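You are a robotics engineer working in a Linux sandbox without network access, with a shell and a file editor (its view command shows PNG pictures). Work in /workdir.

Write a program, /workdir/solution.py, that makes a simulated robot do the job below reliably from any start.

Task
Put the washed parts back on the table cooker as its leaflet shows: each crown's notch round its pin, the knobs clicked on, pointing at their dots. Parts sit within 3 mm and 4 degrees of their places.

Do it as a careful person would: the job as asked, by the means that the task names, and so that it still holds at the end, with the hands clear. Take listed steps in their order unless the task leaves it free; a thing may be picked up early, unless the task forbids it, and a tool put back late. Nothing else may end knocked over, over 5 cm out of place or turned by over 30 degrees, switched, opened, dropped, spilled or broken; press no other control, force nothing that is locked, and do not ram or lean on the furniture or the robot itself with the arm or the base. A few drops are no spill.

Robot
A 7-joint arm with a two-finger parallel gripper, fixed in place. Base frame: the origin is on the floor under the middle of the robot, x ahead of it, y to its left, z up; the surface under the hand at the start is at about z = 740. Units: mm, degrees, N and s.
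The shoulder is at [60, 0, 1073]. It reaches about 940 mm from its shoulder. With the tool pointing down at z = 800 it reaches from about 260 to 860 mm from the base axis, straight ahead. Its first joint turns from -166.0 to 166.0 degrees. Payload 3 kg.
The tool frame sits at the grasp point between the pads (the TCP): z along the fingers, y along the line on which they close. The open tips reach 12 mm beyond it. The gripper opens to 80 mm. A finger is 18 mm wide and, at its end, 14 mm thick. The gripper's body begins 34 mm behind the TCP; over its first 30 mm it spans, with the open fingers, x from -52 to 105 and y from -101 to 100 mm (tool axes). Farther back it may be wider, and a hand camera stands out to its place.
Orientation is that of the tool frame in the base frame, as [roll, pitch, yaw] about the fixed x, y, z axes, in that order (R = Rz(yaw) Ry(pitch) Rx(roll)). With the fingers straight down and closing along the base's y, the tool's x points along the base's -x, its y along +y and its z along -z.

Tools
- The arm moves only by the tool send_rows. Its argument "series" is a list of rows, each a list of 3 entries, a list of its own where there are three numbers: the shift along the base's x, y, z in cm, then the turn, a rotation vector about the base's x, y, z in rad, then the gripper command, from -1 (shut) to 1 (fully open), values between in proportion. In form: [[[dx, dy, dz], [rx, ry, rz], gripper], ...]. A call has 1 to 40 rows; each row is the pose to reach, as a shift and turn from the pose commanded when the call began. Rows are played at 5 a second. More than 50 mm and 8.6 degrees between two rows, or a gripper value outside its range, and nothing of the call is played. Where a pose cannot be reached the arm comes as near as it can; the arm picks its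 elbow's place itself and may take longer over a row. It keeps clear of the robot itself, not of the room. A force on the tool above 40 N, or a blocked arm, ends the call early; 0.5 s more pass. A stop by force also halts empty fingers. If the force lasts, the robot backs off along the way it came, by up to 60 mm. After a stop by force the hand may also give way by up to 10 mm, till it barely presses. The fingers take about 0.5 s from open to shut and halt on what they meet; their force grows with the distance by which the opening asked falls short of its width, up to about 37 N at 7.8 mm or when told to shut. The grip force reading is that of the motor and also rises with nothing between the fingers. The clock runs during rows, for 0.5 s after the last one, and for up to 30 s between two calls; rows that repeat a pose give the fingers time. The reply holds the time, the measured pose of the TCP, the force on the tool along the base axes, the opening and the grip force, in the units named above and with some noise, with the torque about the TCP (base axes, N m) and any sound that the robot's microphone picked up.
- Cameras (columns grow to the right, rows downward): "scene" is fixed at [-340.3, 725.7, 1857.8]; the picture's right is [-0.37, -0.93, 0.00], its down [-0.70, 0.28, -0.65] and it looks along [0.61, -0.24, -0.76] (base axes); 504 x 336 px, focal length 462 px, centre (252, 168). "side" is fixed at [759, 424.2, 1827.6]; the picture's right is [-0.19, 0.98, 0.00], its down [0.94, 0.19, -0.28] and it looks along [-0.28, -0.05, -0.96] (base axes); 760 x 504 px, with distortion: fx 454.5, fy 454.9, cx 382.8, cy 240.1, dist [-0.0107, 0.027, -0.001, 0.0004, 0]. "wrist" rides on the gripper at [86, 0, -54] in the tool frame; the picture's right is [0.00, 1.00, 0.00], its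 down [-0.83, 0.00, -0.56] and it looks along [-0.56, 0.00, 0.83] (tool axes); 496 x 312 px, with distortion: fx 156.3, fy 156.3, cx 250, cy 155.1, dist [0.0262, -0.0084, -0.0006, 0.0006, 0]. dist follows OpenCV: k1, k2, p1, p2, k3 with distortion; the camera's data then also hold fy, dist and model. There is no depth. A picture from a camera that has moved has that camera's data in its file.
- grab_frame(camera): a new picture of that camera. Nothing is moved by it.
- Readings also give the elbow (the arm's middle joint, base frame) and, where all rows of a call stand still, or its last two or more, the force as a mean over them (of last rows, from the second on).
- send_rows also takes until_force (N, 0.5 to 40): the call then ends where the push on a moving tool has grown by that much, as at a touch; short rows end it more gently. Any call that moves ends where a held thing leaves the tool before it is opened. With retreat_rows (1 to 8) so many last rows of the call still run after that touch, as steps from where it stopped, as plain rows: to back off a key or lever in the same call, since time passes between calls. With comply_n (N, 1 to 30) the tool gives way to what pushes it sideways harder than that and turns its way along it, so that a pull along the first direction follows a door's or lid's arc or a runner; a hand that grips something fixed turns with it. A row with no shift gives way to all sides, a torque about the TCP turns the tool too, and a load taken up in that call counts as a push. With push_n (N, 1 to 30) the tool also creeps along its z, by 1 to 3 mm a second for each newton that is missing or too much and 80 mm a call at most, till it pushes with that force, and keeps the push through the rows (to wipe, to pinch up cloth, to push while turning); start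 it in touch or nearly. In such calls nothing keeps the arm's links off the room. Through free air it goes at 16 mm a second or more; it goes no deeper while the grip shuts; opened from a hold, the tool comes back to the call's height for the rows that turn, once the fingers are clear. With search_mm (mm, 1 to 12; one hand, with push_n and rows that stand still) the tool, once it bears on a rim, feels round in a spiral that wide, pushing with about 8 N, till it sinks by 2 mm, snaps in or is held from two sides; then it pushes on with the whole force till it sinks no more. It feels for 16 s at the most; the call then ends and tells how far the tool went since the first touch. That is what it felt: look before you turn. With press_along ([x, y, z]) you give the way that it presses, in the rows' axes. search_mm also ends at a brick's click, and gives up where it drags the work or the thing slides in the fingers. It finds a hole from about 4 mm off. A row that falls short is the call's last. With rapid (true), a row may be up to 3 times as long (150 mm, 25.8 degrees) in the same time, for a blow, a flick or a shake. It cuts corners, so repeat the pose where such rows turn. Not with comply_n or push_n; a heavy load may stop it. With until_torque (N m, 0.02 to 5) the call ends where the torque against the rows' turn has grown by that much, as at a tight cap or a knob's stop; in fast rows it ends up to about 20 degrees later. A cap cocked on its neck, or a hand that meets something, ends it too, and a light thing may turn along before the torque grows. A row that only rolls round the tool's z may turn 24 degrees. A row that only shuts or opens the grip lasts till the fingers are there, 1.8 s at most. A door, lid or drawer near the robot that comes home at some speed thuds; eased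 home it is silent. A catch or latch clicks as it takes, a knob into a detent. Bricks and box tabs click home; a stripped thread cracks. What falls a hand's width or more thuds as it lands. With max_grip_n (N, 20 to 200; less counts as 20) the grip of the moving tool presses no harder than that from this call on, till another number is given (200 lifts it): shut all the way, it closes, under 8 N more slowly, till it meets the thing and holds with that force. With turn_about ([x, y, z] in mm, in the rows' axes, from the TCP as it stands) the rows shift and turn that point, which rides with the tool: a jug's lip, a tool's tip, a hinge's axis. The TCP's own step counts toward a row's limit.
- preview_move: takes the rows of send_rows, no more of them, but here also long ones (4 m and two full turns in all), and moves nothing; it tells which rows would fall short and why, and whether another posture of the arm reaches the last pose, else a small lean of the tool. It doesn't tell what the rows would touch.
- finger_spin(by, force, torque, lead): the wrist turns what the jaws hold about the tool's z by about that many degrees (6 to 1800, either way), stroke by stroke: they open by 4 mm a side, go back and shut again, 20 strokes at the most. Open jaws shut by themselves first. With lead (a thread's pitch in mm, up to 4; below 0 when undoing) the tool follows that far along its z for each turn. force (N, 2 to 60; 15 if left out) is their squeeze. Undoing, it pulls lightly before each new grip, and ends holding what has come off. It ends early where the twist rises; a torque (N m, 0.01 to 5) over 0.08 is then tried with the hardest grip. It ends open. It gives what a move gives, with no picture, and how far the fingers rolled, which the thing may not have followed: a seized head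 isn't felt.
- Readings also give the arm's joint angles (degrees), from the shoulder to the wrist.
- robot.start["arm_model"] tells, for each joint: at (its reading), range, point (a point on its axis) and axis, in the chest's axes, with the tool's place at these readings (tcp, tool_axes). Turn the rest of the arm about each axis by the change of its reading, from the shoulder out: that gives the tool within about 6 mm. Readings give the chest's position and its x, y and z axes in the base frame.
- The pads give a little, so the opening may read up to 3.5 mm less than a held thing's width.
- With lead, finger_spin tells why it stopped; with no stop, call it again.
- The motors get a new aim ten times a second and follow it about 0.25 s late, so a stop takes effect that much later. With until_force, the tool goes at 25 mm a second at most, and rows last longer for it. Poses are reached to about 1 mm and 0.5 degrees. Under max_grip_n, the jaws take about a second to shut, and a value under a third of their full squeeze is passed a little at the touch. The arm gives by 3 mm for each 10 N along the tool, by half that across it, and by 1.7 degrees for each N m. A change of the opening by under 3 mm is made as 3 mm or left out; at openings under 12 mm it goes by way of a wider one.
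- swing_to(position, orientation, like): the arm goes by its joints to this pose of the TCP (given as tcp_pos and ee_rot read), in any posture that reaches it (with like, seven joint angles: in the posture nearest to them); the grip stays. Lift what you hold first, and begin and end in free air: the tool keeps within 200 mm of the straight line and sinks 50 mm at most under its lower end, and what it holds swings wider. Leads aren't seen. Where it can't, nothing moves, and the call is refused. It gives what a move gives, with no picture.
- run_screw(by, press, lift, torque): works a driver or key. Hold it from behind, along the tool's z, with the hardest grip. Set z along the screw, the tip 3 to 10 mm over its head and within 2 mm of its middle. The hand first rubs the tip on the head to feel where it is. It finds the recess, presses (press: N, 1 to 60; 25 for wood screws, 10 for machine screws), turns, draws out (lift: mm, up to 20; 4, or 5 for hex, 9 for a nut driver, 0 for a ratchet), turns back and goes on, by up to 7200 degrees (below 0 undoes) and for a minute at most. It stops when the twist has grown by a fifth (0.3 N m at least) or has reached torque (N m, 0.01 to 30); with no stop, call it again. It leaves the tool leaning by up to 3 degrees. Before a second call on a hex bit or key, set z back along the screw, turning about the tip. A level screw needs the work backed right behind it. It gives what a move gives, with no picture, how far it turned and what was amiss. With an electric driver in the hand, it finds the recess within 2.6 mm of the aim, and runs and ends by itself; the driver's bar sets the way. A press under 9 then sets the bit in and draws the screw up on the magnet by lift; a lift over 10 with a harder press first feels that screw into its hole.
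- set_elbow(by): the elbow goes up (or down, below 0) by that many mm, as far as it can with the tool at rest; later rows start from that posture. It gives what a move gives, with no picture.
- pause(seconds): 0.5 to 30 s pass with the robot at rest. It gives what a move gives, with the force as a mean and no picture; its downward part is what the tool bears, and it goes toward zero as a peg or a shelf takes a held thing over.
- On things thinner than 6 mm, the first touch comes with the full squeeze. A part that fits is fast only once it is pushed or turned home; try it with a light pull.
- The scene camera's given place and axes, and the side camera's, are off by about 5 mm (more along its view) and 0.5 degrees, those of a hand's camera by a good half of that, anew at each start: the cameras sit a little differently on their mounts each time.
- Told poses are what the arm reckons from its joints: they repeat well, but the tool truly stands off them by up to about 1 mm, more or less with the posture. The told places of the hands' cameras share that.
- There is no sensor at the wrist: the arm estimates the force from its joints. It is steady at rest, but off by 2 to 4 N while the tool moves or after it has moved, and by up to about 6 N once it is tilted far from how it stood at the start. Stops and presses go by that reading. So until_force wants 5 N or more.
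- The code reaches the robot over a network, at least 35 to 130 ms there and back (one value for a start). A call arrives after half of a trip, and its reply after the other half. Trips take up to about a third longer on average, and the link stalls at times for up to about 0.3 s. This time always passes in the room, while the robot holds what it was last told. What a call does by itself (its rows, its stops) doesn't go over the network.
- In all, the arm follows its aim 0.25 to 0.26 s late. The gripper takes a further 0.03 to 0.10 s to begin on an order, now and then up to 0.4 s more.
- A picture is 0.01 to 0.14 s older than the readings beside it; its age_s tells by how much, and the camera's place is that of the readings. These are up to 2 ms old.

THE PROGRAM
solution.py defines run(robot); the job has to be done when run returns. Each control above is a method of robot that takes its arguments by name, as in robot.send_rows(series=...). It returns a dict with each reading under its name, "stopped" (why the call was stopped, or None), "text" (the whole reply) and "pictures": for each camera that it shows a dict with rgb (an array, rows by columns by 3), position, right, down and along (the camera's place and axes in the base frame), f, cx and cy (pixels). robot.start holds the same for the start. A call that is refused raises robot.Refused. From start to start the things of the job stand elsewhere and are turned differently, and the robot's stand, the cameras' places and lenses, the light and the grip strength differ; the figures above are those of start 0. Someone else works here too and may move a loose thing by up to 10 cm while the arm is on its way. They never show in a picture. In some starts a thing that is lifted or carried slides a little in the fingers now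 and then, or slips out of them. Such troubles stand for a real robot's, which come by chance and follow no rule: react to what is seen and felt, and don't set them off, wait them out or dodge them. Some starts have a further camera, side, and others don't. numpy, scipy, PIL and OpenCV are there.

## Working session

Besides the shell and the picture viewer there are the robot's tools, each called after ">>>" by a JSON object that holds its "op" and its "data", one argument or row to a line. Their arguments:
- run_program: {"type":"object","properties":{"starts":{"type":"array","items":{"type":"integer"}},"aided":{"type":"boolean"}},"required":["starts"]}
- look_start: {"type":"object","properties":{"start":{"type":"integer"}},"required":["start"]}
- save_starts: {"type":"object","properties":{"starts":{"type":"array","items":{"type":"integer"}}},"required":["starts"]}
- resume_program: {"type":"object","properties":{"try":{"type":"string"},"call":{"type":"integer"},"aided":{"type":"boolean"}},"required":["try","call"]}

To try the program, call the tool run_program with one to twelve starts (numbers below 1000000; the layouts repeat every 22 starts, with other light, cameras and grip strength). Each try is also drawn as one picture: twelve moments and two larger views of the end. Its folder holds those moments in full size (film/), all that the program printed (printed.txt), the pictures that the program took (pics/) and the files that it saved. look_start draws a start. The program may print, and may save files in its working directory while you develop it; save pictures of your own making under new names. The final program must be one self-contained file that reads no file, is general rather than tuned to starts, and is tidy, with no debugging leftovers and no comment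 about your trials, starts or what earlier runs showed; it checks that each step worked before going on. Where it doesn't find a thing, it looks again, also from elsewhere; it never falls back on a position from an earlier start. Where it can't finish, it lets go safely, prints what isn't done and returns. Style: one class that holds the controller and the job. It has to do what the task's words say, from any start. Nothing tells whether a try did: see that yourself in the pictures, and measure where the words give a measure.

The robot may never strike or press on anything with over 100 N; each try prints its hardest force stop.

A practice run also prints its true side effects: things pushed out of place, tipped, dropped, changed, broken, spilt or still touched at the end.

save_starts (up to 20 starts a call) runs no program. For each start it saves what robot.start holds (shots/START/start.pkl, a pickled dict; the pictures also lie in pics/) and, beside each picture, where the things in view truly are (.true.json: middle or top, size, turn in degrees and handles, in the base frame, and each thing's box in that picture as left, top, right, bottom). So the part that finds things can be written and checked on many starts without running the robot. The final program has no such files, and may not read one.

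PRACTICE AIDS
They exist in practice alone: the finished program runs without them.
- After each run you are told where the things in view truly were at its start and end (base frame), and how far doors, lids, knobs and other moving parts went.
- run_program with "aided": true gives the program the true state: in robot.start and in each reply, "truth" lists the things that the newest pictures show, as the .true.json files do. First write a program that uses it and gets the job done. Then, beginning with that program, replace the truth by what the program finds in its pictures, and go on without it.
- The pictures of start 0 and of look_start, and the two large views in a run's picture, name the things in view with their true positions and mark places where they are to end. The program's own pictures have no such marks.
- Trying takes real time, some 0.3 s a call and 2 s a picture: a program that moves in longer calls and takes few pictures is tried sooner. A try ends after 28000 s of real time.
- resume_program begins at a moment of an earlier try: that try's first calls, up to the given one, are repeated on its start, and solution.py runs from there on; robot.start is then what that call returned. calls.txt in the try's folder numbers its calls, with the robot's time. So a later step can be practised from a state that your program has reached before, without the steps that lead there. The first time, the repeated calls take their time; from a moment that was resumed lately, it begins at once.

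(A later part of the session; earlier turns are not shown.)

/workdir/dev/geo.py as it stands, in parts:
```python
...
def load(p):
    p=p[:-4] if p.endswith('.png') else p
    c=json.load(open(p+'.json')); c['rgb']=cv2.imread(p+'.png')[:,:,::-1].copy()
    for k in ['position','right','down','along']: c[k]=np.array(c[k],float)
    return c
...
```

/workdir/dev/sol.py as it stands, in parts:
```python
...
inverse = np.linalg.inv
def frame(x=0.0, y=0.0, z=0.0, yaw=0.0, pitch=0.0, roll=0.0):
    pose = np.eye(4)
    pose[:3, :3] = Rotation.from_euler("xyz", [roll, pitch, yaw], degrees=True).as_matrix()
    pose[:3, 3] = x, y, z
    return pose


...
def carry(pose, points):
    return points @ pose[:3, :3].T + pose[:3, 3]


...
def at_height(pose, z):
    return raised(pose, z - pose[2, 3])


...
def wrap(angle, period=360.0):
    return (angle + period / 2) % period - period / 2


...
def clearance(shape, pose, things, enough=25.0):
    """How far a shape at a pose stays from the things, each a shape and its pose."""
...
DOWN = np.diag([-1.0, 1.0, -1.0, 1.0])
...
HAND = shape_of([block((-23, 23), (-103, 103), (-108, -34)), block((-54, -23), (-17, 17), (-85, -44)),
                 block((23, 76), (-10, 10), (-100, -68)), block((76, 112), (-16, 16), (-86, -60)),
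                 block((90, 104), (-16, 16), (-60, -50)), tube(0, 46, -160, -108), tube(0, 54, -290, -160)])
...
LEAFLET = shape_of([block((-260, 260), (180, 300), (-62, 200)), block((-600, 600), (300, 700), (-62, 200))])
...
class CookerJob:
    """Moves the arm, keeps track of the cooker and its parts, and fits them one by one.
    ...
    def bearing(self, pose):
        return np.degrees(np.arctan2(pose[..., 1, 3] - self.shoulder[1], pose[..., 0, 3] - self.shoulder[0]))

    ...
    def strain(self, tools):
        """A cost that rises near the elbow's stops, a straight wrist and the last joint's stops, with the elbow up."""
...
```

>>> {"op": "run_program", "data": {
  "starts": [300,301,302,303,304,305,306,307,308,309,310,311]
}}

```text
start 300: the program ran to its end; ended at 407 s after 218 calls; force stops 0; side effects: none; picture: runs/040_start300/film.png
truly, at the start (base frame, mm): large burner crown middle [140.0, 545.0, 752.0], turned -152.0 degrees; large burner cap middle [448.0, 264.0, 745.0], turned 136.0 degrees; pan support middle [395.0, 771.0, 762.0], turned 42.0 degrees; small burner crown middle [418.0, 342.0, 752.0], turned -40.0 degrees; small burner cap middle [280.0, 453.0, 745.0], turned -20.0 degrees; pan support middle [800.0, 302.0, 762.0], turned -31.0 degrees; coffee pot ring middle [662.0, 172.0, 746.0], turned -21.0 degrees; cooker knob middle [365.0, 381.0, 752.0], turned 18.0 degrees; cooker knob middle [545.0, 206.0, 752.0], turned -45.0 degrees
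truly, at the end (base frame, mm): large burner crown middle [482.0, 560.0, 815.0], turned -45.0 degrees; large burner cap middle [483.0, 560.0, 827.0], turned 136.0 degrees; pan support middle [482.0, 561.0, 824.0], turned 45.0 degrees; small burner crown middle [624.0, 419.0, 815.0], turned -46.0 degrees; small burner cap middle [624.0, 419.0, 827.0], turned -20.0 degrees; pan support middle [624.0, 419.0, 824.0], turned -45.0 degrees; coffee pot ring middle [624.0, 418.0, 846.0], turned -45.0 degrees; cooker knob middle [438.0, 438.0, 814.0], turned -45.0 degrees; cooker knob middle [501.0, 374.0, 814.0], turned -45.0 degrees; table cooker middle [542.0, 478.0, 780.0], turned -45.0 degrees; cooker leaflet middle [758.0, 625.0, 873.0], turned -45.0 degrees; glass peg middle [164.0, 765.0, 801.0], turned 135.0 degrees; glass peg middle [196.0, 797.0, 801.0], turned 135.0 degrees; glass peg middle [132.0, 733.0, 801.0], turned 135.0 degrees; divider middle [227.0, 828.0, 800.0], turned -45.0 degrees; divider middle [259.0, 860.0, 800.0], turned -45.0 degrees
All parts are in their places.

start 301: the program ran to its end; ended at 377 s after 205 calls; force stops 0; side effects: none; picture: runs/040_start301/film.png
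truly, at the start (base frame, mm): large burner crown middle [147.0, 517.0, 752.0], turned 122.0 degrees; large burner cap middle [452.0, 153.0, 745.0], turned -171.0 degrees; pan support middle [408.0, 728.0, 762.0], turned 52.0 degrees; small burner crown middle [358.0, 233.0, 752.0], turned -76.0 degrees; small burner cap middle [198.0, 404.0, 745.0], turned 129.0 degrees; pan support middle [758.0, 195.0, 762.0], turned -42.0 degrees; coffee pot ring middle [618.0, 79.0, 746.0], turned -43.0 degrees; cooker knob middle [243.0, 447.0, 752.0], turned 59.0 degrees; cooker knob middle [521.0, 35.0, 752.0], turned -42.0 degrees; glass peg middle [97.0, 627.0, 801.0], turned 135.0 degrees; glass peg middle [129.0, 659.0, 801.0], turned 135.0 degrees; glass peg middle [161.0, 691.0, 801.0], turned 135.0 degrees; drain stopper middle [30.0, 567.0, 752.0], turned 135.0 degrees; divider middle [191.0, 722.0, 800.0], turned -45.0 degrees; peg block middle [161.0, 691.0, 753.0], turned -45.0 degrees; divider middle [223.0, 754.0, 800.0], turned -45.0 degrees
truly, at the end (base frame, mm): large burner crown middle [446.0, 454.0, 815.0], turned -45.0 degrees; large burner cap middle [447.0, 454.0, 827.0], turned -168.0 degrees; pan support middle [447.0, 454.0, 824.0], turned 45.0 degrees; small burner crown middle [588.0, 312.0, 815.0], turned -45.0 degrees; small burner cap middle [588.0, 312.0, 827.0], turned 129.0 degrees; pan support middle [589.0, 312.0, 824.0], turned -45.0 degrees; coffee pot ring middle [588.0, 312.0, 846.0], turned 15.0 degrees; cooker knob middle [402.0, 332.0, 814.0], turned -45.0 degrees; cooker knob middle [466.0, 268.0, 814.0], turned -45.0 degrees; table cooker middle [506.0, 372.0, 780.0], turned -45.0 degrees; cooker leaflet middle [766.0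, 503.0, 873.0], turned -46.0 degrees; glass peg middle [129.0, 659.0, 801.0], turned 135.0 degrees; glass peg middle [161.0, 691.0, 801.0], turned 135.0 degrees; glass peg middle [97.0, 627.0, 801.0], turned 135.0 degrees; divider middle [191.0, 722.0, 800.0], turned -45.0 degrees; divider middle [223.0, 754.0, 800.0], turned -45.0 degrees
All parts are in their places.

start 302: the program ran to its end; ended at 459 s after 226 calls; force stops 0; side effects: none; picture: runs/040_start302/film.png
truly, at the start (base frame, mm): large burner crown middle [254.0, 611.0, 752.0], turned -29.0 degrees; large burner cap middle [495.0, 312.0, 745.0], turned -72.0 degrees; pan support middle [360.0, 754.0, 762.0], turned -58.0 degrees; small burner crown middle [384.0, 434.0, 752.0], turned 102.0 degrees; small burner cap middle [263.0, 467.0, 745.0], turned 95.0 degrees; pan support middle [852.0, 338.0, 762.0], turned 173.0 degrees; coffee pot ring middle [692.0, 181.0, 746.0], turned 20.0 degrees; cooker knob middle [327.0, 513.0, 752.0], turned 66.0 degrees; cooker knob middle [581.0, 252.0, 752.0], turned -99.0 degrees; drain stopper middle [100.0, 709.0, 752.0], turned 135.0 degrees
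truly, at the end (base frame, mm): large burner crown middle [518.0, 596.0, 815.0], turned -45.0 degrees; large burner cap middle [518.0, 596.0, 827.0], turned -72.0 degrees; pan support middle [518.0, 596.0, 824.0], turned -45.0 degrees; small burner crown middle [659.0, 454.0, 815.0], turned -45.0 degrees; small burner cap middle [660.0, 453.0, 827.0], turned 95.0 degrees; pan support middle [659.0, 454.0, 824.0], turned 135.0 degrees; coffee pot ring middle [659.0, 454.0, 846.0], turned 75.0 degrees; cooker knob middle [473.0, 473.0, 814.0], turned -46.0 degrees; cooker knob middle [537.0, 409.0, 814.0], turned -45.0 degrees; table cooker middle [577.0, 513.0, 780.0], turned -45.0 degrees; cooker leaflet middle [795.0, 728.0, 873.0], turned -47.0 degrees; glass peg middle [199.0, 800.0, 801.0], turned 135.0 degrees; glass peg middle [231.0, 832.0, 801.0], turned 135.0 degrees; glass peg middle [168.0, 769.0, 801.0], turned 135.0 degrees; divider middle [262.0, 863.0, 800.0], turned -45.0 degrees; divider middle [294.0, 895.0, 800.0], turned -45.0 degrees
All parts are in their places.

start 303: the program ran to its end; ended at 758 s after 329 calls; force stops 0; side effects: none; picture: runs/040_start303/film.png
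truly, at the start (base frame, mm): large burner crown middle [267.0, 609.0, 752.0], turned -102.0 degrees; large burner cap middle [561.0, 161.0, 745.0], turned -111.0 degrees; pan support middle [408.0, 737.0, 762.0], turned -146.0 degrees; small burner crown middle [474.0, 282.0, 752.0], turned -126.0 degrees; small burner cap middle [276.0, 462.0, 745.0], turned -140.0 degrees; pan support middle [863.0, 274.0, 762.0], turned 126.0 degrees; coffee pot ring middle [695.0, 65.0, 746.0], turned 47.0 degrees; cooker knob middle [400.0, 322.0, 752.0], turned -156.0 degrees; cooker knob middle [740.0, 216.0, 752.0], turned -156.0 degrees; table cooker middle [577.0, 443.0, 780.0], turned -45.0 degrees
truly, at the end (base frame, mm): large burner crown middle [518.0, 525.0, 815.0], turned -45.0 degrees; large burner cap middle [518.0, 525.0, 827.0], turned -111.0 degrees; pan support middle [518.0, 525.0, 824.0], turned -135.0 degrees; small burner crown middle [659.0, 383.0, 815.0], turned -45.0 degrees; small burner cap middle [660.0, 384.0, 827.0], turned -140.0 degrees; pan support middle [660.0, 383.0, 824.0], turned 135.0 degrees; coffee pot ring middle [659.0, 384.0, 846.0], turned 135.0 degrees; cooker knob middle [473.0, 402.0, 814.0], turned -45.0 degrees; cooker knob middle [537.0, 339.0, 814.0], turned -45.0 degrees; table cooker middle [577.0, 443.0, 780.0], turned -45.0 degrees; cooker leaflet middle [833.0, 618.0, 873.0], turned -45.0 degrees; glass peg middle [199.0, 730.0, 801.0], turned 135.0 degrees; glass peg middle [231.0, 762.0, 801.0], turned 135.0 degrees; glass peg middle [168.0, 698.0, 801.0], turned 135.0 degrees; divider middle [262.0, 792.0, 800.0], turned -45.0 degrees; divider middle [294.0, 824.0, 800.0], turned -45.0 degrees
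large crown: it slipped in the fingers
large crown: it slipped in the fingers
All parts are in their places.

start 304: the program ran to its end; ended at 434 s after 219 calls; force stops 0; side effects: none; picture: runs/040_start304/film.png
truly, at the start (base frame, mm): large burner crown middle [317.0, 382.0, 752.0], turned 121.0 degrees; large burner cap middle [822.0, 53.0, 745.0], turned 97.0 degrees; pan support middle [434.0, 529.0, 762.0], turned -166.0 degrees; small burner crown middle [479.0, 183.0, 752.0], turned 67.0 degrees; small burner cap middle [356.0, 283.0, 745.0], turned 151.0 degrees; pan support middle [929.0, 136.0, 762.0], turned 135.0 degrees; coffee pot ring middle [730.0, -44.0, 746.0], turned 139.0 degrees; cooker knob middle [438.0, 260.0, 752.0], turned -137.0 degrees; cooker knob middle [588.0, 63.0, 752.0], turned -13.0 degrees; table cooker middle [648.0, 301.0, 780.0], turned -45.0 degrees
truly, at the end (base frame, mm): large burner crown middle [589.0, 383.0, 815.0], turned -45.0 degrees; large burner cap middle [589.0, 383.0, 827.0], turned 97.0 degrees; pan support middle [589.0, 384.0, 824.0], turned -135.0 degrees; small burner crown middle [730.0, 242.0, 815.0], turned -45.0 degrees; small burner cap middle [730.0, 242.0, 827.0], turned 151.0 degrees; pan support middle [731.0, 243.0, 824.0], turned 135.0 degrees; coffee pot ring middle [730.0, 242.0, 846.0], turned 135.0 degrees; cooker knob middle [544.0, 261.0, 814.0], turned -45.0 degrees; cooker knob middle [607.0, 197.0, 814.0], turned -45.0 degrees; table cooker middle [648.0, 301.0, 780.0], turned -45.0 degrees; cooker leaflet middle [785.0, 576.0, 873.0], turned -41.0 degrees; glass peg middle [270.0, 588.0, 801.0], turned 135.0 degrees; glass peg middle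 [302.0, 620.0, 801.0], turned 135.0 degrees; glass peg middle [238.0, 556.0, 801.0], turned 135.0 degrees; divider middle [333.0, 651.0, 800.0], turned -45.0 degrees; divider middle [365.0, 683.0, 800.0], turned -45.0 degrees
All parts are in their places.

start 305: the program ran to its end; ended at 435 s after 218 calls; force stops 0; side effects: none; picture: runs/040_start305/film.png
truly, at the start (base frame, mm): large burner crown middle [628.0, 317.0, 752.0], turned 135.0 degrees; large burner cap middle [563.0, -102.0, 745.0], turned 71.0 degrees; pan support middle [793.0, 248.0, 762.0], turned -3.0 degrees; small burner crown middle [600.0, 77.0, 752.0], turned 90.0 degrees; small burner cap middle [573.0, 164.0, 745.0], turned 99.0 degrees; pan support middle [838.0, -356.0, 762.0], turned -96.0 degrees; coffee pot ring middle [588.0, -347.0, 746.0], turned -124.0 degrees; cooker knob middle [595.0, -12.0, 752.0], turned -5.0 degrees; cooker knob middle [554.0, -197.0, 752.0], turned -74.0 degrees
truly, at the end (base frame, mm): large burner crown middle [787.0, 56.0, 815.0], turned -90.0 degrees; large burner cap middle [787.0, 55.0, 827.0], turned 70.0 degrees; pan support middle [788.0, 55.0, 824.0], turned 0.0 degrees; small burner crown middle [787.0, -145.0, 815.0], turned -90.0 degrees; small burner cap middle [787.0, -145.0, 827.0], turned 99.0 degrees; pan support middle [788.0, -145.0, 824.0], turned -90.0 degrees; coffee pot ring middle [787.0, -145.0, 846.0], turned -150.0 degrees; cooker knob middle [669.0, 0.0, 814.0], turned -90.0 degrees; cooker knob middle [669.0, -90.0, 814.0], turned -90.0 degrees; table cooker middle [771.0, -45.0, 780.0], turned -90.0 degrees; cooker leaflet middle [1040.0, -19.0, 873.0], turned -96.0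 degrees; glass peg middle [707.0, 425.0, 801.0], turned 90.0 degrees; glass peg middle [752.0, 425.0, 801.0], turned 90.0 degrees; glass peg middle [662.0, 425.0, 801.0], turned 90.0 degrees; divider middle [796.0, 425.0, 800.0], turned -90.0 degrees; divider middle [841.0, 425.0, 800.0], turned -90.0 degrees
All parts are in their places.

start 306: the program ran to its end; ended at 456 s after 226 calls; force stops 0; side effects: none; picture: runs/040_start306/film.png
truly, at the start (base frame, mm): large burner crown middle [209.0, 565.0, 752.0], turned 103.0 degrees; large burner cap middle [500.0, 170.0, 745.0], turned -119.0 degrees; pan support middle [291.0, 678.0, 762.0], turned -137.0 degrees; small burner crown middle [374.0, 296.0, 752.0], turned 177.0 degrees; small burner cap middle [193.0, 433.0, 745.0], turned 144.0 degrees; pan support middle [858.0, 348.0, 762.0], turned 52.0 degrees; coffee pot ring middle [721.0, 236.0, 746.0], turned -169.0 degrees; cooker knob middle [243.0, 373.0, 752.0], turned 96.0 degrees; cooker knob middle [613.0, 117.0, 752.0], turned 114.0 degrees; glass peg middle [97.0, 698.0, 801.0], turned 135.0 degrees; glass peg middle [129.0, 730.0, 801.0], turned 135.0 degrees; table cooker middle [506.0, 443.0, 780.0], turned -45.0 degrees; glass peg middle [161.0, 762.0, 801.0], turned 135.0 degrees; divider middle [191.0, 792.0, 800.0], turned -45.0 degrees; drain stopper middle [30.0, 638.0, 752.0], turned 135.0 degrees; peg block middle [161.0, 762.0, 753.0], turned -45.0 degrees
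truly, at the end (base frame, mm): large burner crown middle [447.0, 525.0, 815.0], turned -45.0 degrees; large burner cap middle [447.0, 525.0, 827.0], turned -120.0 degrees; pan support middle [447.0, 525.0, 824.0], turned -135.0 degrees; small burner crown middle [589.0, 383.0, 815.0], turned -45.0 degrees; small burner cap middle [589.0, 383.0, 827.0], turned 143.0 degrees; pan support middle [589.0, 383.0, 824.0], turned 45.0 degrees; coffee pot ring middle [588.0, 382.0, 846.0], turned -105.0 degrees; cooker knob middle [402.0, 402.0, 814.0], turned -46.0 degrees; cooker knob middle [466.0, 339.0, 814.0], turned -46.0 degrees; table cooker middle [506.0, 443.0, 780.0], turned -45.0 degrees; cooker leaflet middle [635.0, 687.0, 873.0], turned -47.0 degrees; glass peg middle [129.0, 730.0, 801.0], turned 135.0 degrees; glass peg middle [161.0, 762.0, 801.0], turned 135.0 degrees; divider middle [191.0, 792.0, 800.0], turned -45.0 degrees; glass peg middle [97.0, 698.0, 801.0], turned 135.0 degrees; divider middle [223.0, 824.0, 800.0], turned -45.0 degrees
All parts are in their places.

start 307: the program ran to its end; ended at 2327 s after 624 calls; force stops 0; side effects: none; picture: runs/040_start307/film.png
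truly, at the start (base frame, mm): large burner crown middle [191.0, 497.0, 752.0], turned -24.0 degrees; large burner cap middle [332.0, 156.0, 745.0], turned 138.0 degrees; pan support middle [355.0, 728.0, 762.0], turned 132.0 degrees; small burner crown middle [293.0, 242.0, 752.0], turned -17.0 degrees; small burner cap middle [90.0, 397.0, 745.0], turned 138.0 degrees; pan support middle [790.0, 266.0, 762.0], turned 62.0 degrees; coffee pot ring middle [565.0, 86.0, 746.0], turned 81.0 degrees; cooker knob middle [210.0, 318.0, 752.0], turned 170.0 degrees; cooker knob middle [428.0, 70.0, 752.0], turned 139.0 degrees; glass peg middle [26.0, 627.0, 801.0], turned 135.0 degrees; glass peg middle [58.0, 659.0, 801.0], turned 135.0 degrees; glass peg middle [90.0, 691.0, 801.0], turned 135.0 degrees; drain stopper middle [-41.0, 567.0, 752.0], turned 135.0 degrees; divider middle [121.0, 722.0, 800.0], turned -45.0 degrees; peg block middle [90.0, 691.0, 753.0], turned -45.0 degrees; divider middle [153.0, 754.0, 800.0], turned -45.0 degrees
truly, at the end (base frame, mm): large burner crown middle [377.0, 454.0, 815.0], turned -45.0 degrees; large burner cap middle [376.0, 454.0, 827.0], turned 138.0 degrees; pan support middle [397.0, 766.0, 762.0], turned 131.0 degrees; small burner crown middle [517.0, 313.0, 815.0], turned -45.0 degrees; small burner cap middle [518.0, 313.0, 827.0], turned 135.0 degrees; pan support middle [377.0, 454.0, 824.0], turned 45.0 degrees; coffee pot ring middle [565.0, 86.0, 746.0], turned 81.0 degrees; cooker knob middle [210.0, 318.0, 752.0], turned 170.0 degrees; cooker knob middle [428.0, 70.0, 752.0], turned 139.0 degrees; table cooker middle [436.0, 372.0, 780.0], turned -45.0 degrees; cooker leaflet middle [629.0, 559.0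, 873.0], turned -49.0 degrees
small cap: it slipped in the fingers
left pan support: it isn't where it was
right pan support: it wasn't found
right pan support: it wasn't found
right pan support: it wasn't found
right pan support: it wasn't found
right pan support: it wasn't found
right pan support: it wasn't found
right pan support: it wasn't found
right pan support: it wasn't found
Not done: right pan support, coffee pot ring, left knob, right knob

start 308: the program ran to its end; ended at 445 s after 226 calls; force stops 0; side effects: none; picture: runs/040_start308/film.png
truly, at the start (base frame, mm): large burner crown middle [268.0, 581.0, 752.0], turned -44.0 degrees; large burner cap middle [481.0, 241.0, 745.0], turned -13.0 degrees; pan support middle [432.0, 749.0, 762.0], turned -126.0 degrees; small burner crown middle [406.0, 319.0, 752.0], turned -169.0 degrees; small burner cap middle [262.0, 434.0, 745.0], turned 140.0 degrees; pan support middle [829.0, 251.0, 762.0], turned 138.0 degrees; coffee pot ring middle [708.0, 131.0, 746.0], turned 119.0 degrees; cooker knob middle [333.0, 411.0, 752.0], turned -162.0 degrees; cooker knob middle [567.0, 190.0, 752.0], turned -164.0 degrees; table cooker middle [577.0, 443.0, 780.0], turned -45.0 degrees; glass peg middle [168.0, 698.0, 801.0], turned 135.0 degrees; glass peg middle [199.0, 730.0, 801.0], turned 135.0 degrees; glass peg middle [231.0, 762.0, 801.0], turned 135.0 degrees
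truly, at the end (base frame, mm): large burner crown middle [517.0, 525.0, 815.0], turned -45.0 degrees; large burner cap middle [518.0, 525.0, 827.0], turned -12.0 degrees; pan support middle [518.0, 525.0, 824.0], turned -135.0 degrees; small burner crown middle [659.0, 383.0, 815.0], turned -45.0 degrees; small burner cap middle [659.0, 383.0, 827.0], turned 140.0 degrees; pan support middle [659.0, 383.0, 824.0], turned 135.0 degrees; coffee pot ring middle [660.0, 384.0, 846.0], turned 75.0 degrees; cooker knob middle [473.0, 402.0, 814.0], turned -45.0 degrees; cooker knob middle [537.0, 339.0, 814.0], turned -45.0 degrees; table cooker middle [577.0, 443.0, 780.0], turned -45.0 degrees; cooker leaflet middle [821.0, 630.0, 873.0], turned -47.0 degrees; glass peg middle [199.0, 730.0, 801.0], turned 135.0 degrees; glass peg middle [231.0, 762.0, 801.0], turned 135.0 degrees; glass peg middle [168.0, 698.0, 801.0], turned 135.0 degrees; divider middle [262.0, 792.0, 800.0], turned -45.0 degrees; divider middle [294.0, 824.0, 800.0], turned -45.0 degrees
All parts are in their places.

start 309: the program ran to its end; ended at 557 s after 252 calls; force stops 0; side effects: none; picture: runs/040_start309/film.png
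truly, at the start (base frame, mm): large burner crown middle [342.0, 477.0, 752.0], turned -31.0 degrees; large burner cap middle [586.0, 238.0, 745.0], turned 55.0 degrees; pan support middle [470.0, 648.0, 762.0], turned 168.0 degrees; small burner crown middle [505.0, 283.0, 752.0], turned 179.0 degrees; small burner cap middle [391.0, 399.0, 745.0], turned -114.0 degrees; pan support middle [912.0, 229.0, 762.0], turned -46.0 degrees; coffee pot ring middle [794.0, 68.0, 746.0], turned -74.0 degrees; cooker knob middle [454.0, 357.0, 752.0], turned 56.0 degrees; cooker knob middle [655.0, 145.0, 752.0], turned -171.0 degrees
truly, at the end (base frame, mm): large burner crown middle [624.0, 490.0, 815.0], turned -45.0 degrees; large burner cap middle [624.0, 489.0, 827.0], turned 55.0 degrees; pan support middle [624.0, 489.0, 824.0], turned 135.0 degrees; small burner crown middle [765.0, 348.0, 815.0], turned -44.0 degrees; small burner cap middle [765.0, 349.0, 827.0], turned -114.0 degrees; pan support middle [765.0, 348.0, 824.0], turned 135.0 degrees; coffee pot ring middle [765.0, 348.0, 846.0], turned -105.0 degrees; cooker knob middle [579.0, 367.0, 814.0], turned -45.0 degrees; cooker knob middle [643.0, 303.0, 814.0], turned -45.0 degrees; table cooker middle [683.0, 407.0, 780.0], turned -45.0 degrees; cooker leaflet middle [848.0, 651.0, 873.0], turned -40.0 degrees; glass peg middle [305.0, 694.0, 801.0], turned 135.0 degrees; glass peg middle [337.0, 726.0, 801.0], turned 135.0 degrees; glass peg middle [274.0, 663.0, 801.0], turned 135.0 degrees; divider middle [368.0, 757.0, 800.0], turned -45.0 degrees; divider middle [400.0, 789.0, 800.0], turned -45.0 degrees
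left knob: it slipped in the fingers
All parts are in their places.

start 310: the program ran to its end; ended at 473 s after 239 calls; force stops 0; side effects: none; picture: runs/040_start310/film.png
truly, at the start (base frame, mm): large burner crown middle [183.0, 592.0, 752.0], turned 59.0 degrees; large burner cap middle [503.0, 307.0, 745.0], turned -107.0 degrees; pan support middle [283.0, 683.0, 762.0], turned -46.0 degrees; small burner crown middle [433.0, 372.0, 752.0], turned -92.0 degrees; small burner cap middle [271.0, 498.0, 745.0], turned -120.0 degrees; pan support middle [882.0, 339.0, 762.0], turned -72.0 degrees; coffee pot ring middle [718.0, 218.0, 746.0], turned 91.0 degrees; cooker knob middle [403.0, 453.0, 752.0], turned 41.0 degrees; cooker knob middle [569.0, 194.0, 752.0], turned -46.0 degrees
truly, at the end (base frame, mm): large burner crown middle [518.0, 596.0, 815.0], turned -44.0 degrees; large burner cap middle [518.0, 596.0, 827.0], turned -107.0 degrees; pan support middle [518.0, 596.0, 824.0], turned -45.0 degrees; small burner crown middle [659.0, 454.0, 815.0], turned -46.0 degrees; small burner cap middle [659.0, 454.0, 827.0], turned -121.0 degrees; pan support middle [660.0, 454.0, 824.0], turned -45.0 degrees; coffee pot ring middle [660.0, 454.0, 846.0], turned 16.0 degrees; cooker knob middle [473.0, 473.0, 814.0], turned -44.0 degrees; cooker knob middle [537.0, 409.0, 814.0], turned -45.0 degrees; table cooker middle [577.0, 513.0, 780.0], turned -45.0 degrees; cooker leaflet middle [758.0, 749.0, 873.0], turned -44.0 degrees; glass peg middle [199.0, 800.0, 801.0], turned 135.0 degrees; glass peg middle [231.0, 832.0, 801.0], turned 135.0 degrees; glass peg middle [168.0, 769.0, 801.0], turned 135.0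 degrees; divider middle [262.0, 863.0, 800.0], turned -45.0 degrees; divider middle [294.0, 895.0, 800.0], turned -45.0 degrees
right knob: it isn't where it was
All parts are in their places.

start 311: the program ran to its end; ended at 472 s after 240 calls; force stops 0; side effects: none; picture: runs/040_start311/film.png
truly, at the start (base frame, mm): large burner crown middle [162.0, 565.0, 752.0], turned -43.0 degrees; large burner cap middle [452.0, 195.0, 745.0], turned 119.0 degrees; pan support middle [366.0, 688.0, 762.0], turned 161.0 degrees; small burner crown middle [376.0, 259.0, 752.0], turned 37.0 degrees; small burner cap middle [260.0, 353.0, 745.0], turned -19.0 degrees; pan support middle [819.0, 199.0, 762.0], turned -71.0 degrees; coffee pot ring middle [644.0, 36.0, 746.0], turned -41.0 degrees; cooker knob middle [369.0, 344.0, 752.0], turned 127.0 degrees; cooker knob middle [561.0, 141.0, 752.0], turned 136.0 degrees
truly, at the end (base frame, mm): large burner crown middle [482.0, 489.0, 815.0], turned -45.0 degrees; large burner cap middle [483.0, 490.0, 827.0], turned 120.0 degrees; pan support middle [483.0, 490.0, 824.0], turned 135.0 degrees; small burner crown middle [624.0, 348.0, 815.0], turned -45.0 degrees; small burner cap middle [624.0, 348.0, 827.0], turned -19.0 degrees; pan support middle [624.0, 348.0, 824.0], turned -45.0 degrees; coffee pot ring middle [624.0, 348.0, 846.0], turned 15.0 degrees; cooker knob middle [438.0, 367.0, 814.0], turned -45.0 degrees; cooker knob middle [501.0, 303.0, 814.0], turned -45.0 degrees; table cooker middle [542.0, 407.0, 780.0], turned -45.0 degrees; cooker leaflet middle [799.0, 574.0, 873.0], turned -43.0 degrees; glass peg middle [164.0, 694.0, 801.0], turned 135.0 degrees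; glass peg middle [196.0, 726.0, 801.0], turned 135.0 degrees; glass peg middle [132.0, 663.0, 801.0], turned 135.0 degrees; divider middle [227.0, 757.0, 800.0], turned -45.0 degrees; divider middle [259.0, 789.0, 800.0], turned -45.0 degrees
coffee pot ring: it isn't where it was
left knob: it slipped in the fingers
All parts are in their places.
```

View /workdir/runs/040_start307/film.png

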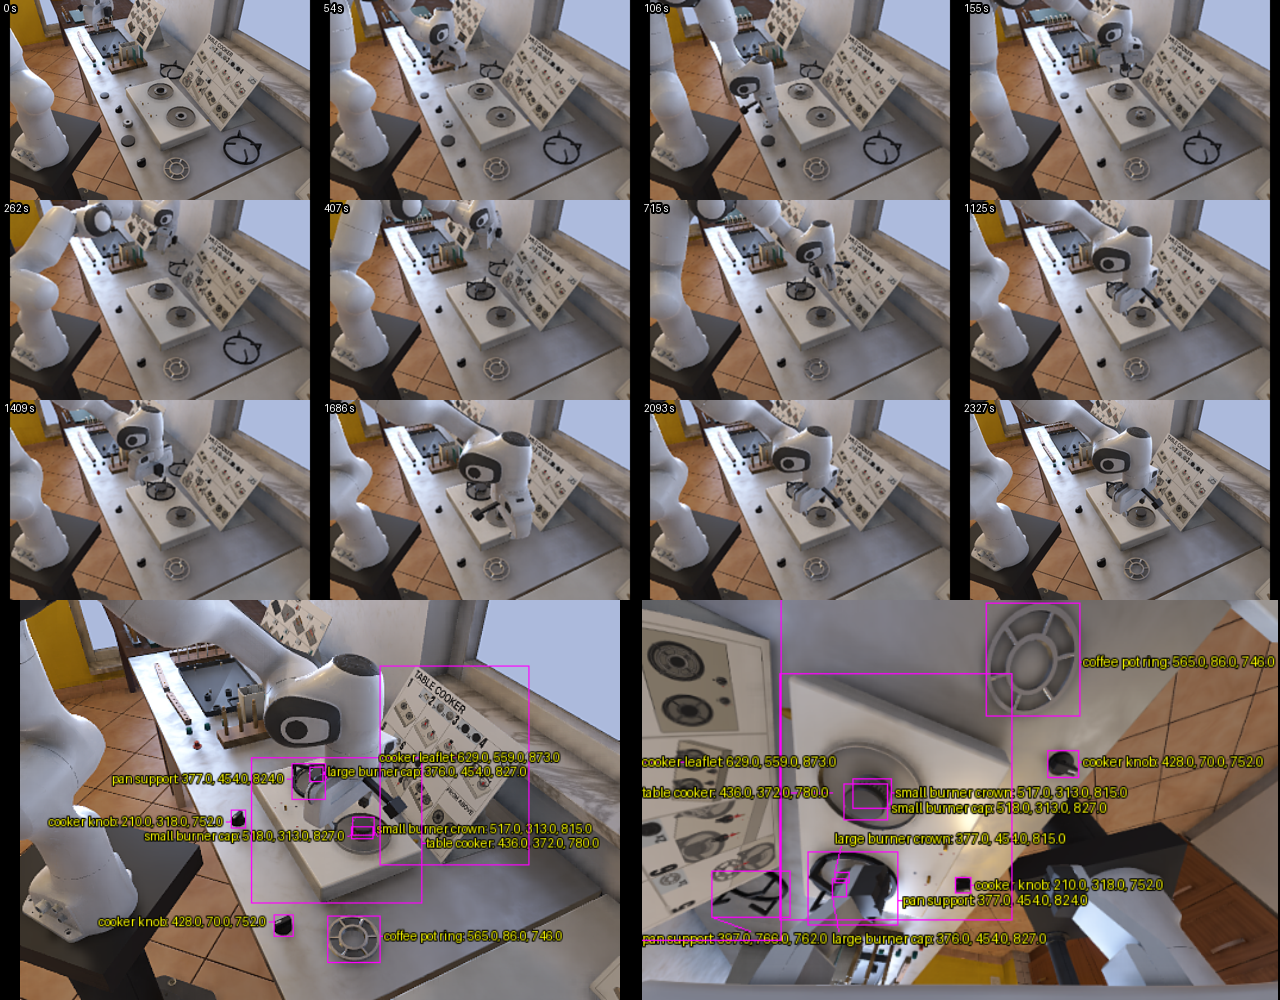

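```bash
cd /workdir; ls runs/040_start307; ls runs/040_start307/pics | wc -l; sed -n 85,135p runs/040_start307/calls.txt | cut -c1-200; cat dev/lib.py; cat dev/hooks.py
```

```text
calls.txt
film
film.png
pics
printed.txt
solution.py
558
85 157.9 s grab_frame
86 159.8 s send_rows
87 164.5 s send_rows
88 164.6 s grab_frame
89 166.8 s send_rows
90 168.5 s send_rows
91 170.2 s send_rows
92 170.3 s grab_frame
93 172.2 s send_rows
94 173.2 s send_rows
95 174.7 s send_rows
96 176.1 s send_rows
97 179.1 s send_rows
98 179.2 s grab_frame
99 183.6 s send_rows
100 183.7 s grab_frame
101 187.9 s send_rows
102 188.0 s grab_frame
103 201.0 s send_rows
104 201.1 s grab_frame
105 205.5 s send_rows
106 205.6 s grab_frame
107 210.0 s send_rows
108 210.1 s grab_frame
109 218.3 s send_rows
110 222.9 s send_rows
111 223.0 s grab_frame
112 225.3 s send_rows
113 226.9 s send_rows
114 228.6 s send_rows
115 228.7 s grab_frame
116 234.0 s send_rows
117 234.1 s grab_frame
118 235.4 s send_rows
119 237.5 s send_rows
120 237.6 s grab_frame
121 238.8 s send_rows
122 240.4 s send_rows
123 240.5 s grab_frame
124 244.2 s send_rows
125 244.2 s grab_frame
126 248.2 s send_rows
127 248.3 s grab_frame
128 254.7 s send_rows
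129 258.1 s send_rows
130 258.2 s grab_frame
131 259.5 s send_rows
132 261.1 s send_rows
133 262.4 s send_rows
134 266.2 s send_rows
135 266.3 s grab_frame
import sys,pickle,time,re,glob,os
exec(open('/workdir/dev/sol.py').read())
np.set_printoptions(suppress=True,precision=2,linewidth=200)
def loadrun(r):
    d=glob.glob('/workdir/runs/%03d_*'%r)[0] if isinstance(r,int) else r
    return pickle.load(open(d+'/log.pkl','rb'))
def view_of(L,n):
    c=L['log'][n];v=make_view(c);v.tool=v.camera@inverse(CAMERA_MOUNT);v.camera=v.camera@L['mount'];v.n=n
    v.screens=[(fingers_shape(round(c['gap'])-1),v.tool),(PALM,v.tool)];return v
def gam(im,g=.8,p=99.5): return (np.clip(im/max(1,np.percentile(im,p)),0,1)**g*255).astype(np.uint8)
def grid(ims,n):
    h=max(i.shape[0] for i in ims); w=max(i.shape[1] for i in ims)
    ims=[np.pad(i if i.ndim==3 else np.dstack([i]*3),((0,h-i.shape[0]),(0,w-i.shape[1]),(0,0))) for i in ims]
    while len(ims)%n: ims.append(np.zeros_like(ims[0]))
    return np.vstack([np.hstack(ims[r:r+n]) for r in range(0,len(ims),n)])
def save(p,im): cv2.imwrite('/workdir/v/'+p,im[:,:,::-1] if im.ndim==3 else im)
def label(im,t):
    im=np.ascontiguousarray(im);cv2.putText(im,t,(3,14),0,.45,(0,0,0),3);cv2.putText(im,t,(3,14),0,.45,(255,255,0),1);return im
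def overlay(shape,pose,v,screens=(),size=330,text='',pad=10,dots=True):
    px=project(v,pose,shape.wire);lo=px.min(0)-pad;hi=px.max(0)+pad;c=(lo+hi)/2;s=size/(hi-lo).max()
    M=np.array([[s,0,size/2-s*c[0]],[0,s,size/2-s*c[1]]])
    im=gam(np.maximum(cv2.warpAffine(v.rgb,M,(size,size),flags=cv2.INTER_CUBIC),0))
    if dots:
        e=visible_edges(shape,pose,v,list(screens));off,w=edge_offsets(v,e,1.5);a=w*np.exp(-(off/.9)**2)
        for p,k in zip(e.pixels@M[:,:2].T+M[:,2],a): cv2.circle(im,tuple(np.round(p*4).astype(int)),4,(0,255,0) if k>.4 else(255,0,0),-1,cv2.LINE_AA,2)
    return label(im[::-1,::-1],text)
def tru(c):
    T=c['truth'];return (T['things'] if isinstance(T,dict) else T) or []
def true_cooker(L):
    for c in L['log']:
        for t in tru(c):
            if t['name']=='table cooker': return frame(*t['centre'][:2],802,t['yaw'])@frame(0,16.2)
TN={'large crown':'large burner crown','small crown':'small burner crown','large cap':'large burner cap','small cap':'small burner cap','left pan support':'pan support','right pan support':'pan support','coffee pot ring':'coffee pot ring','left knob':'cooker knob','right knob':'cooker knob'}
def job_of(L,n):
    c=L['log'][n];st=pickle.load(open('/workdir/shots/0/start.pkl','rb'));J=CookerJob(SimpleNamespace(start=st,Refused=KeyError))
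    J.cooker=L['cooker'];J.mount_error=L['mount'];J.poses={k:p for k,p in c['poses'].items() if p[2,3]<790}
    J.seated=c.get('seated') or [k for k,p in c['poses'].items() if p[2,3]>790];J.homes={k:p for k,p in next(c for c in L['log'] if len(c['poses'])>6)['poses'].items()};return J
def true_of(c,name,near):
    T=[t for t in tru(c) if t['name']==TN[name]]
    return min(T,key=lambda t:np.linalg.norm(t['centre']-near[:3,3])) if T else None
def drops_of(pattern):
    out=[]
    for r in sorted(glob.glob('/workdir/runs/'+pattern)):
        if not os.path.exists(r+'/drops.pkl'): continue
        L=loadrun(r)
        for d in pickle.load(open(r+'/drops.pkl','rb')):
            if d.get('truth') and d['truth']['centre'][2]>700: out.append(SimpleNamespace(**d,L=L,run=r.split('/')[-1]))
    return out
def crop(v,centre,r,size=260,text=''):
    px=project(v,frame(*centre),lattice((-r,r),(-r,r),(-r/2,r/2)));lo=px.min(0);hi=px.max(0);c=project(v,frame(*centre),np.zeros((1,3)))[0];s=size/min((hi-lo).max(),300)
    M=np.array([[s,0,size/2-s*c[0]],[0,s,size/2-s*c[1]]])
    return label(gam(np.maximum(cv2.warpAffine(v.rgb,M,(size,size),flags=cv2.INTER_CUBIC),0))[::-1,::-1],text)


# ---- development hooks
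import pickle,time,traceback
np.set_printoptions(suppress=True,precision=2,linewidth=200)
class Dev(CookerJob):
    def __init__(s,r):
        super().__init__(r);s.log=[];s.fits=[];s.f=open('trace.txt','w');s.name='';s.t0=time.process_time()
    def say(s,*a): print('%5.0f'%s.reading['time_s'],*a,file=s.f,flush=True)
    def play(s,poses,**o):
        try: return super().play(poses,**o)
        finally:
            d=s.reading;r=d['stopped']
            if r or d.get('heard') or (o and s.held): s.say('  play',*o.values(),len(poses),'z %.1f want %.1f'%(s.tool[2,3],poses[-1][2,3]),'gap',d['finger_gap'],d.get('heard') or '',d.get('the tool went since the first touch') or '',(r or '').replace('the force on the tool changed by as much as was asked','TOUCH').split(';')[0][8:90])
    def move(s,*goals,**o):
        try: return super().move(*goals,**o)
        except RuntimeError as e:
            if 'arrive' in str(e):
                g=goals[-1];s.say('  NOARRIVE want',g[:3,3].round(0),'head %.0f tilt %.0f'%(s.heading(g)-s.bearing(g),180-tilt_of(g)),'off',untwist(inverse(g)@s.tool).round(1),'q',s.reading['joint angles'],s.reading['text'][:600].replace('\n',' | '))
            raise
    def grip(s,o):
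        r=super().grip(o)
        if o==0: s.say('  grip',o,r,s.reading['grip_force'])
        return r
    def look(s):
        g=s.robot.grab_frame;keep={}
        class R:
            def grab_frame(_,**k): keep['o']=g(**k);return keep['o']
        r=s.robot;s.robot=R()
        try: v=super().look()
        finally: s.robot=r
        c=dict(keep['o']['pictures']['wrist']);v.n=len(s.log)
        c.update(truth=keep['o'].get('truth'),gap=s.reading['finger_gap'],tcp=s.reading['tcp_pos'],rot=s.reading['ee_rot'],name=s.name,by=[f.name for f in traceback.extract_stack()[:-1] if f.name in CookerJob.__dict__],
                 cooker=s.cooker,mount=s.mount_error,poses=dict(s.poses),seated=list(s.seated),held=s.held and s.held.pose,t=s.reading['time_s'],q=s.reading['joint angles'])
        s.log.append(c);return v
    def fit(s,shape,pose,views,screens,spread,axes=None):
        p,sc=super().fit(shape,pose,views,screens,spread,axes);by=traceback.extract_stack()[-2].name
        s.fits.append(dict(kind=shape.kind,r=getattr(shape,'radius',0),pose=p,score=sc,views=[getattr(v,'n',-1) for v in views],by=by))
        if by!='examine': s.say('  fit',by,shape.kind,s.fits[-1]['views'],untwist(inverse(pose)@p).round(1),'%.2f'%sc)
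        return p,sc
    def examine(s,shape,pose,views,screens,askew=False):
        p,sc=super().examine(shape,pose,views,screens,askew)
        s.say('  examine',shape.kind,shape.radius,[getattr(v,'n',-1) for v in views],p[:3,3].round(1),'%.1f'%yaw_of(p),('ASKEW' if askew else '')+(' tilt %.0f'%tilt_of(p) if askew or tilt_of(p)>1 else ''),'%.2f'%sc);return p,sc
    def calibrate(s):
        super().calibrate();s.say('calib',untwist(s.mount_error),s.cooker[:3,3],'%.2f'%yaw_of(s.cooker))
    def check_hold(s,view):
        b=s.held.pose;super().check_hold(view)
        if s.held.pose is not b: s.say('  SLID',untwist(s.held.pose@inverse(b)).round(1))
    def pick(s,name,plan):
        g=plan.grasp
        pick=s.poses[name]@g.tool;put=plan.end@g.tool;th=s.things(but=name)
        s.say(' plan %.1f head %.0f -> %.0f lean %.0f %.0f z %.0f w %.0f strain %.1f %.1f stoop %.1f %.1f out %.1f'%(plan.cost,s.heading(pick)-yaw_of(s.cooker),s.heading(put)-yaw_of(s.cooker),180-tilt_of(pick),180-tilt_of(put),g.tool[2,3],g.gaps[1]-4,s.strain(pick),s.strain(put),s.stoop(pick),s.stoop(put),s.bother(pick,g.opening,th)),
              'clear',np.array([clearance(h,t,th) for t in(pick,put) for h in(HAND,fingers_shape(round(g.opening)))]).round(0),'LAY %s tilt %.0f -> %.0f'%((inverse(s.cooker)@plan.end)[:2,3].round(0),tilt_of(s.poses[name]),tilt_of(plan.end)) if lowest(STEPS[name][0],plan.end)<780 else '','cpu %.0f'%(time.process_time()-s.t0))
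        return super().pick(name,plan)
    def unwind(s):
        q=s.reading['joint angles'];super().unwind()
        if q!=s.reading['joint angles']: s.say('  UNWOUND',q,s.reading['joint angles'],s.reading['stopped'])
    def locate(s,name):
        p=super().locate(name);c=s.log[-1];T=c['truth'];T=(T['things'] if isinstance(T,dict) else T) or []
        m=middle_of(STEPS[name][0],p)[:3,3];T=sorted(T,key=lambda t:np.linalg.norm(t['centre']-m))[:1]
        s.say(' located',m.round(1),'yaw %.0f tilt %.0f'%(yaw_of(p),tilt_of(p)),[(t['name'],t['centre'],t['yaw'],t['tilt']) for t in T]);return p
    def misfit(s,name,pose):
        m=super().misfit(name,pose);s.say('  misfit',m.round(1));return m
    def fit_part(s,name,*a):
        s.name=name;s.say('==',name,'cpu %.0f'%(time.process_time()-s.t0))
        try: return super().fit_part(name,*a)
        except Exception as e: s.say('!!',e);raise
    def inspect(s):
        s.name='inspect';s.say('== inspect');return super().inspect()
_notch=notch_of
def notch_of(*a):
    p,l=_notch(*a);DEV.say('  notch %.1f lead %.2f'%(yaw_of(p),l));return p,l
def run(robot):
    global DEV
    d=DEV=globals().get('X',Dev)(robot)
    try: d.run()
    finally:
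        d.say('end cpu %.0f'%(time.process_time()-d.t0))
        pickle.dump(dict(log=d.log,fits=d.fits,cooker=d.cooker,mount=d.mount_error,poses=d.poses),open('log.pkl','wb'))
```

```bash
cd /workdir; ls runs/040_start307/pics | sed -n 100,150p | tr '\n' ' '; cat runs/040_start307/pics/$(ls runs/040_start307/pics | grep json | sed -n 60p); echo; sed -n 128,175p runs/040_start307/calls.txt | tr '\n' ';'
cat > /tmp/t1.py <<'E'
exec(open('/workdir/dev/lib.py').read())
st=pickle.load(open('/workdir/shots/0/start.pkl','rb'));J=CookerJob(SimpleNamespace(start=st,Refused=KeyError))
J.cooker=frame(447.2,383.5,802,-45);J.cooker_known=True
print(J.shoulder)
for p in ((355,728),(397,766)):
    spot=frame(*p,740);print((inverse(J.cooker)@spot)[:3,3],np.linalg.norm(spot[:2,3]-J.shoulder[:2]))
    for away,turn in ((140,0),(120,60),(230,-75),(230,45),(230,165),(110,-75),(110,45),(110,165)):
        out=[]
        for lean in range(-25,51,5):
            tool = frame(*spot[:3, 3], J.bearing(spot), -lean) @ frame(z=away, yaw=turn) @ DOWN
            tool = at_height(tool, max(tool[2, 3], J.safe_height + max(lean - 25, 0) * 2))
            c=clearance(HAND, tool, [(LEAFLET, J.cooker)]);s=J.strain(tool)
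            if lean>=0: out.append('%d:%.0f/%.1f'%(lean,c,s))
        print(away,turn,*out)
E
python3 /tmp/t1.py
```

```text
151_wrist.png 154_wrist.json 154_wrist.png 157_wrist.json 157_wrist.png 163_wrist.json 163_wrist.png 165_wrist.json 165_wrist.png 168_wrist.json 168_wrist.png 170_wrist.json 170_wrist.png 173_wrist.json 173_wrist.png 175_wrist.json 175_wrist.png 177_wrist.json 177_wrist.png 180_wrist.json 180_wrist.png 183_wrist.json 183_wrist.png 187_wrist.json 187_wrist.png 194_wrist.json 194_wrist.png 197_wrist.json 197_wrist.png 202_wrist.json 202_wrist.png 204_wrist.json 204_wrist.png 207_wrist.json 207_wrist.png 210_wrist.json 210_wrist.png 212_wrist.json 212_wrist.png 215_wrist.json 215_wrist.png 217_wrist.json 217_wrist.png 219_wrist.json 219_wrist.png 221_wrist.json 221_wrist.png 224_wrist.json 224_wrist.png 226_wrist.json 226_wrist.png {"position": [650.3, 214.1, 910.2], "right": [-0.3398, 0.9405, -0.0005], "down": [0.5542, 0.2006, 0.8078], "along": [0.7599, 0.2742, -0.5894], "f": 156.3, "cx": 250.0, "cy": 155.1, "fy": 156.3, "dist": [0.0262, -0.0084, -0.0006, 0.0006, 0], "model": "radial", "age_s": 0.042}
128 254.7 s send_rows;129 258.1 s send_rows;130 258.2 s grab_frame;131 259.5 s send_rows;132 261.1 s send_rows;133 262.4 s send_rows;134 266.2 s send_rows;135 266.3 s grab_frame;136 271.8 s send_rows;137 271.9 s grab_frame;138 276.3 s send_rows;139 276.4 s grab_frame;140 280.9 s send_rows;141 281.0 s grab_frame;142 318.2 s send_rows;143 318.3 s grab_frame;144 321.3 s send_rows;145 321.4 s grab_frame;146 324.4 s send_rows;147 324.5 s grab_frame;148 344.0 s send_rows;149 344.1 s grab_frame;150 352.6 s send_rows;151 356.0 s send_rows;152 356.1 s grab_frame;153 358.5 s send_rows;154 360.3 s send_rows;155 361.5 s send_rows;156 361.6 s grab_frame;157 364.0 s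 send_rows;158 366.7 s send_rows;159 367.9 s send_rows;160 369.5 s send_rows;161 371.7 s send_rows;162 371.8 s grab_frame;163 375.7 s send_rows;164 379.1 s send_rows;165 379.3 s grab_frame;166 381.6 s send_rows;167 383.2 s send_rows;168 384.5 s send_rows;169 384.6 s grab_frame;170 390.6 s send_rows;171 390.7 s grab_frame;172 392.5 s send_rows;173 394.6 s send_rows;174 394.7 s grab_frame;175 396.4 s send_rows;[  60.    0. 1073.]
[-308.79  178.4   -62.  ] 785.4992043280503
140 0 0:-43/3.3 5:-44/0.0 10:-31/0.0 15:-17/0.0 20:-3/0.0 25:11/0.0 30:24/0.5 35:25/5.3 40:25/14.8 45:25/28.8 50:25/inf
120 60 0:-5/3.3 5:-0/0.1 10:-2/0.0 15:-9/0.0 20:-15/0.0 25:-19/0.0 30:-17/0.3 35:-4/4.2 40:10/12.8 45:24/25.7 50:25/inf
230 -75 0:12/5.0 5:11/0.0 10:13/0.0 15:24/0.0 20:25/0.0 25:25/0.0 30:25/0.5 35:25/8.0 40:25/24.7 45:25/inf 50:25/inf
230 45 0:2/5.0 5:3/0.0 10:2/0.0 15:3/0.0 20:6/0.0 25:16/0.0 30:25/0.5 35:25/8.0 40:25/24.7 45:25/inf 50:25/inf
230 165 0:2/5.0 5:-1/0.0 10:7/0.0 15:25/0.0 20:25/0.0 25:25/0.0 30:25/0.5 35:25/8.0 40:25/24.7 45:25/inf 50:25/inf
110 -75 0:-4/3.3 5:-8/0.1 10:-7/0.0 15:-4/0.0 20:6/0.0 25:18/0.0 30:25/0.2 35:25/3.8 40:25/11.9 45:25/24.3 50:25/inf
110 45 0:-11/3.3 5:-18/0.1 10:-24/0.0 15:-30/0.0 20:-33/0.0 25:-28/0.0 30:-19/0.2 35:-10/3.8 40:2/11.9 45:19/24.3 50:25/inf
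110 165 0:-35/3.3 5:-24/0.1 10:-12/0.0 15:-1/0.0 20:10/0.0 25:9/0.0 30:6/0.2 35:5/3.8 40:19/11.9 45:25/24.3 50:25/inf
[-305.97  234.97  -62.  ] 836.8542286443918
140 0 0:-51/inf 5:-59/inf 10:-60/1.9 15:-58/0.0 20:-56/0.0 25:-42/0.0 30:-29/0.0 35:-16/1.3 40:-4/7.5 45:8/18.3 50:19/33.3
120 60 0:-55/inf 5:-43/inf 10:-30/2.5 15:-17/0.0 20:-18/0.0 25:-23/0.0 30:-26/0.0 35:-27/0.8 40:-23/6.0 45:-13/15.7 50:0/29.4
230 -75 0:2/inf 5:-3/inf 10:-5/0.6 15:-1/0.0 20:1/0.0 25:10/0.0 30:18/0.0 35:25/3.5 40:25/15.8 45:25/31.4 50:25/inf
230 45 0:2/inf 5:2/inf 10:-2/0.6 15:-7/0.0 20:-8/0.0 25:-8/0.0 30:-7/0.0 35:1/3.5 40:19/15.8 45:25/31.4 50:25/inf
230 165 0:2/inf 5:-3/inf 10:-9/0.6 15:-13/0.0 20:-5/0.0 25:15/0.0 30:22/0.0 35:22/3.5 40:25/15.8 45:25/31.4 50:25/inf
110 -75 0:-32/inf 5:-19/inf 10:-20/2.8 15:-26/0.1 20:-25/0.0 25:-23/0.0 30:-20/0.0 35:-12/0.5 40:-1/5.2 45:10/14.4 50:15/27.6
110 45 0:-39/inf 5:-26/inf 10:-19/2.8 15:-26/0.1 20:-38/0.0 25:-43/0.0 30:-45/0.0 35:-40/0.5 40:-29/5.2 45:-21/14.4 50:-8/27.6
110 165 0:-57/inf 5:-59/inf 10:-60/2.8 15:-54/0.1 20:-43/0.0 25:-32/0.0 30:-22/0.0 35:-13/0.5 40:-3/5.2 45:5/14.4 50:13/27.6
```

```bash
cd /workdir; ls dev; ls shots | tr '\n' ' '; ls shots/0 shots/0/pics; cat > /tmp/t2.py <<'E'
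exec(open('/workdir/dev/lib.py').read())
import json
for n in range(22):
    T={}
    for f in glob.glob(f'/workdir/shots/{n}/pics/*.true.json'):
        j=json.load(open(f)); j=j['things'] if isinstance(j,dict) else j
        for t in j: T.setdefault(t['name'],[]).append(t)
    if n==0: print(T['cooker leaflet'][0]); print(T.keys())
    if 'table cooker' not in T: print(n,'no cooker');continue
    c=T['table cooker'][0];C=frame(*c['centre'][:2],802,c['yaw'])@frame(0,16.2)
    l=T.get('cooker leaflet',[None])[0]
    print(n,C[:2,3],c['yaw'],l and (carry(inverse(C),np.array(l['centre'])),wrap(l['yaw']-c['yaw']),l.get('size')),sorted({tuple(carry(inverse(C),np.array(t['centre']))[:2].round(0)) for t in T.get('pan support',[])}))
E
python3 /tmp/t2.py | sed 's/np.float64//g'
```

```text
base.py
bias.py
build.sh
cal1.py
core.py
cover.py
cover2.py
cover3.py
dbg.py
dims.py
e1.py
e2.py
e3.py
e4.py
geo.py
hand.py
hooks.py
keep.py
lay.py
lib.py
prof.py
shapes.py
show.py
sol.py
sub.py
sum.sh
t1.py
t2.py
t3.py
t4.py
t5.py
tr.py
tt.sh
two.sh
unw.py
x_13.py
x_blind.py
x_drop.py
x_flip.py
x_lost.py
x_touch.py
x_wall.py
0 1 10 11 12 13 14 15 16 17 18 19 2 20 21 3 4 5 6 7 8 9 shots/0:
pics
start.pkl

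shots/0/pics:
000_scene.json
000_scene.png
000_scene.true.json
000_side.json
000_side.png
000_side.true.json
000_wrist.json
000_wrist.png
000_wrist.true.jsonTraceback (most recent call last):
  File "/tmp/t2.py", line 8, in <module>
    if n==0: print(T['cooker leaflet'][0]); print(T.keys())
                   ~^^^^^^^^^^^^^^^^^^
KeyError: 'cooker leaflet'
```

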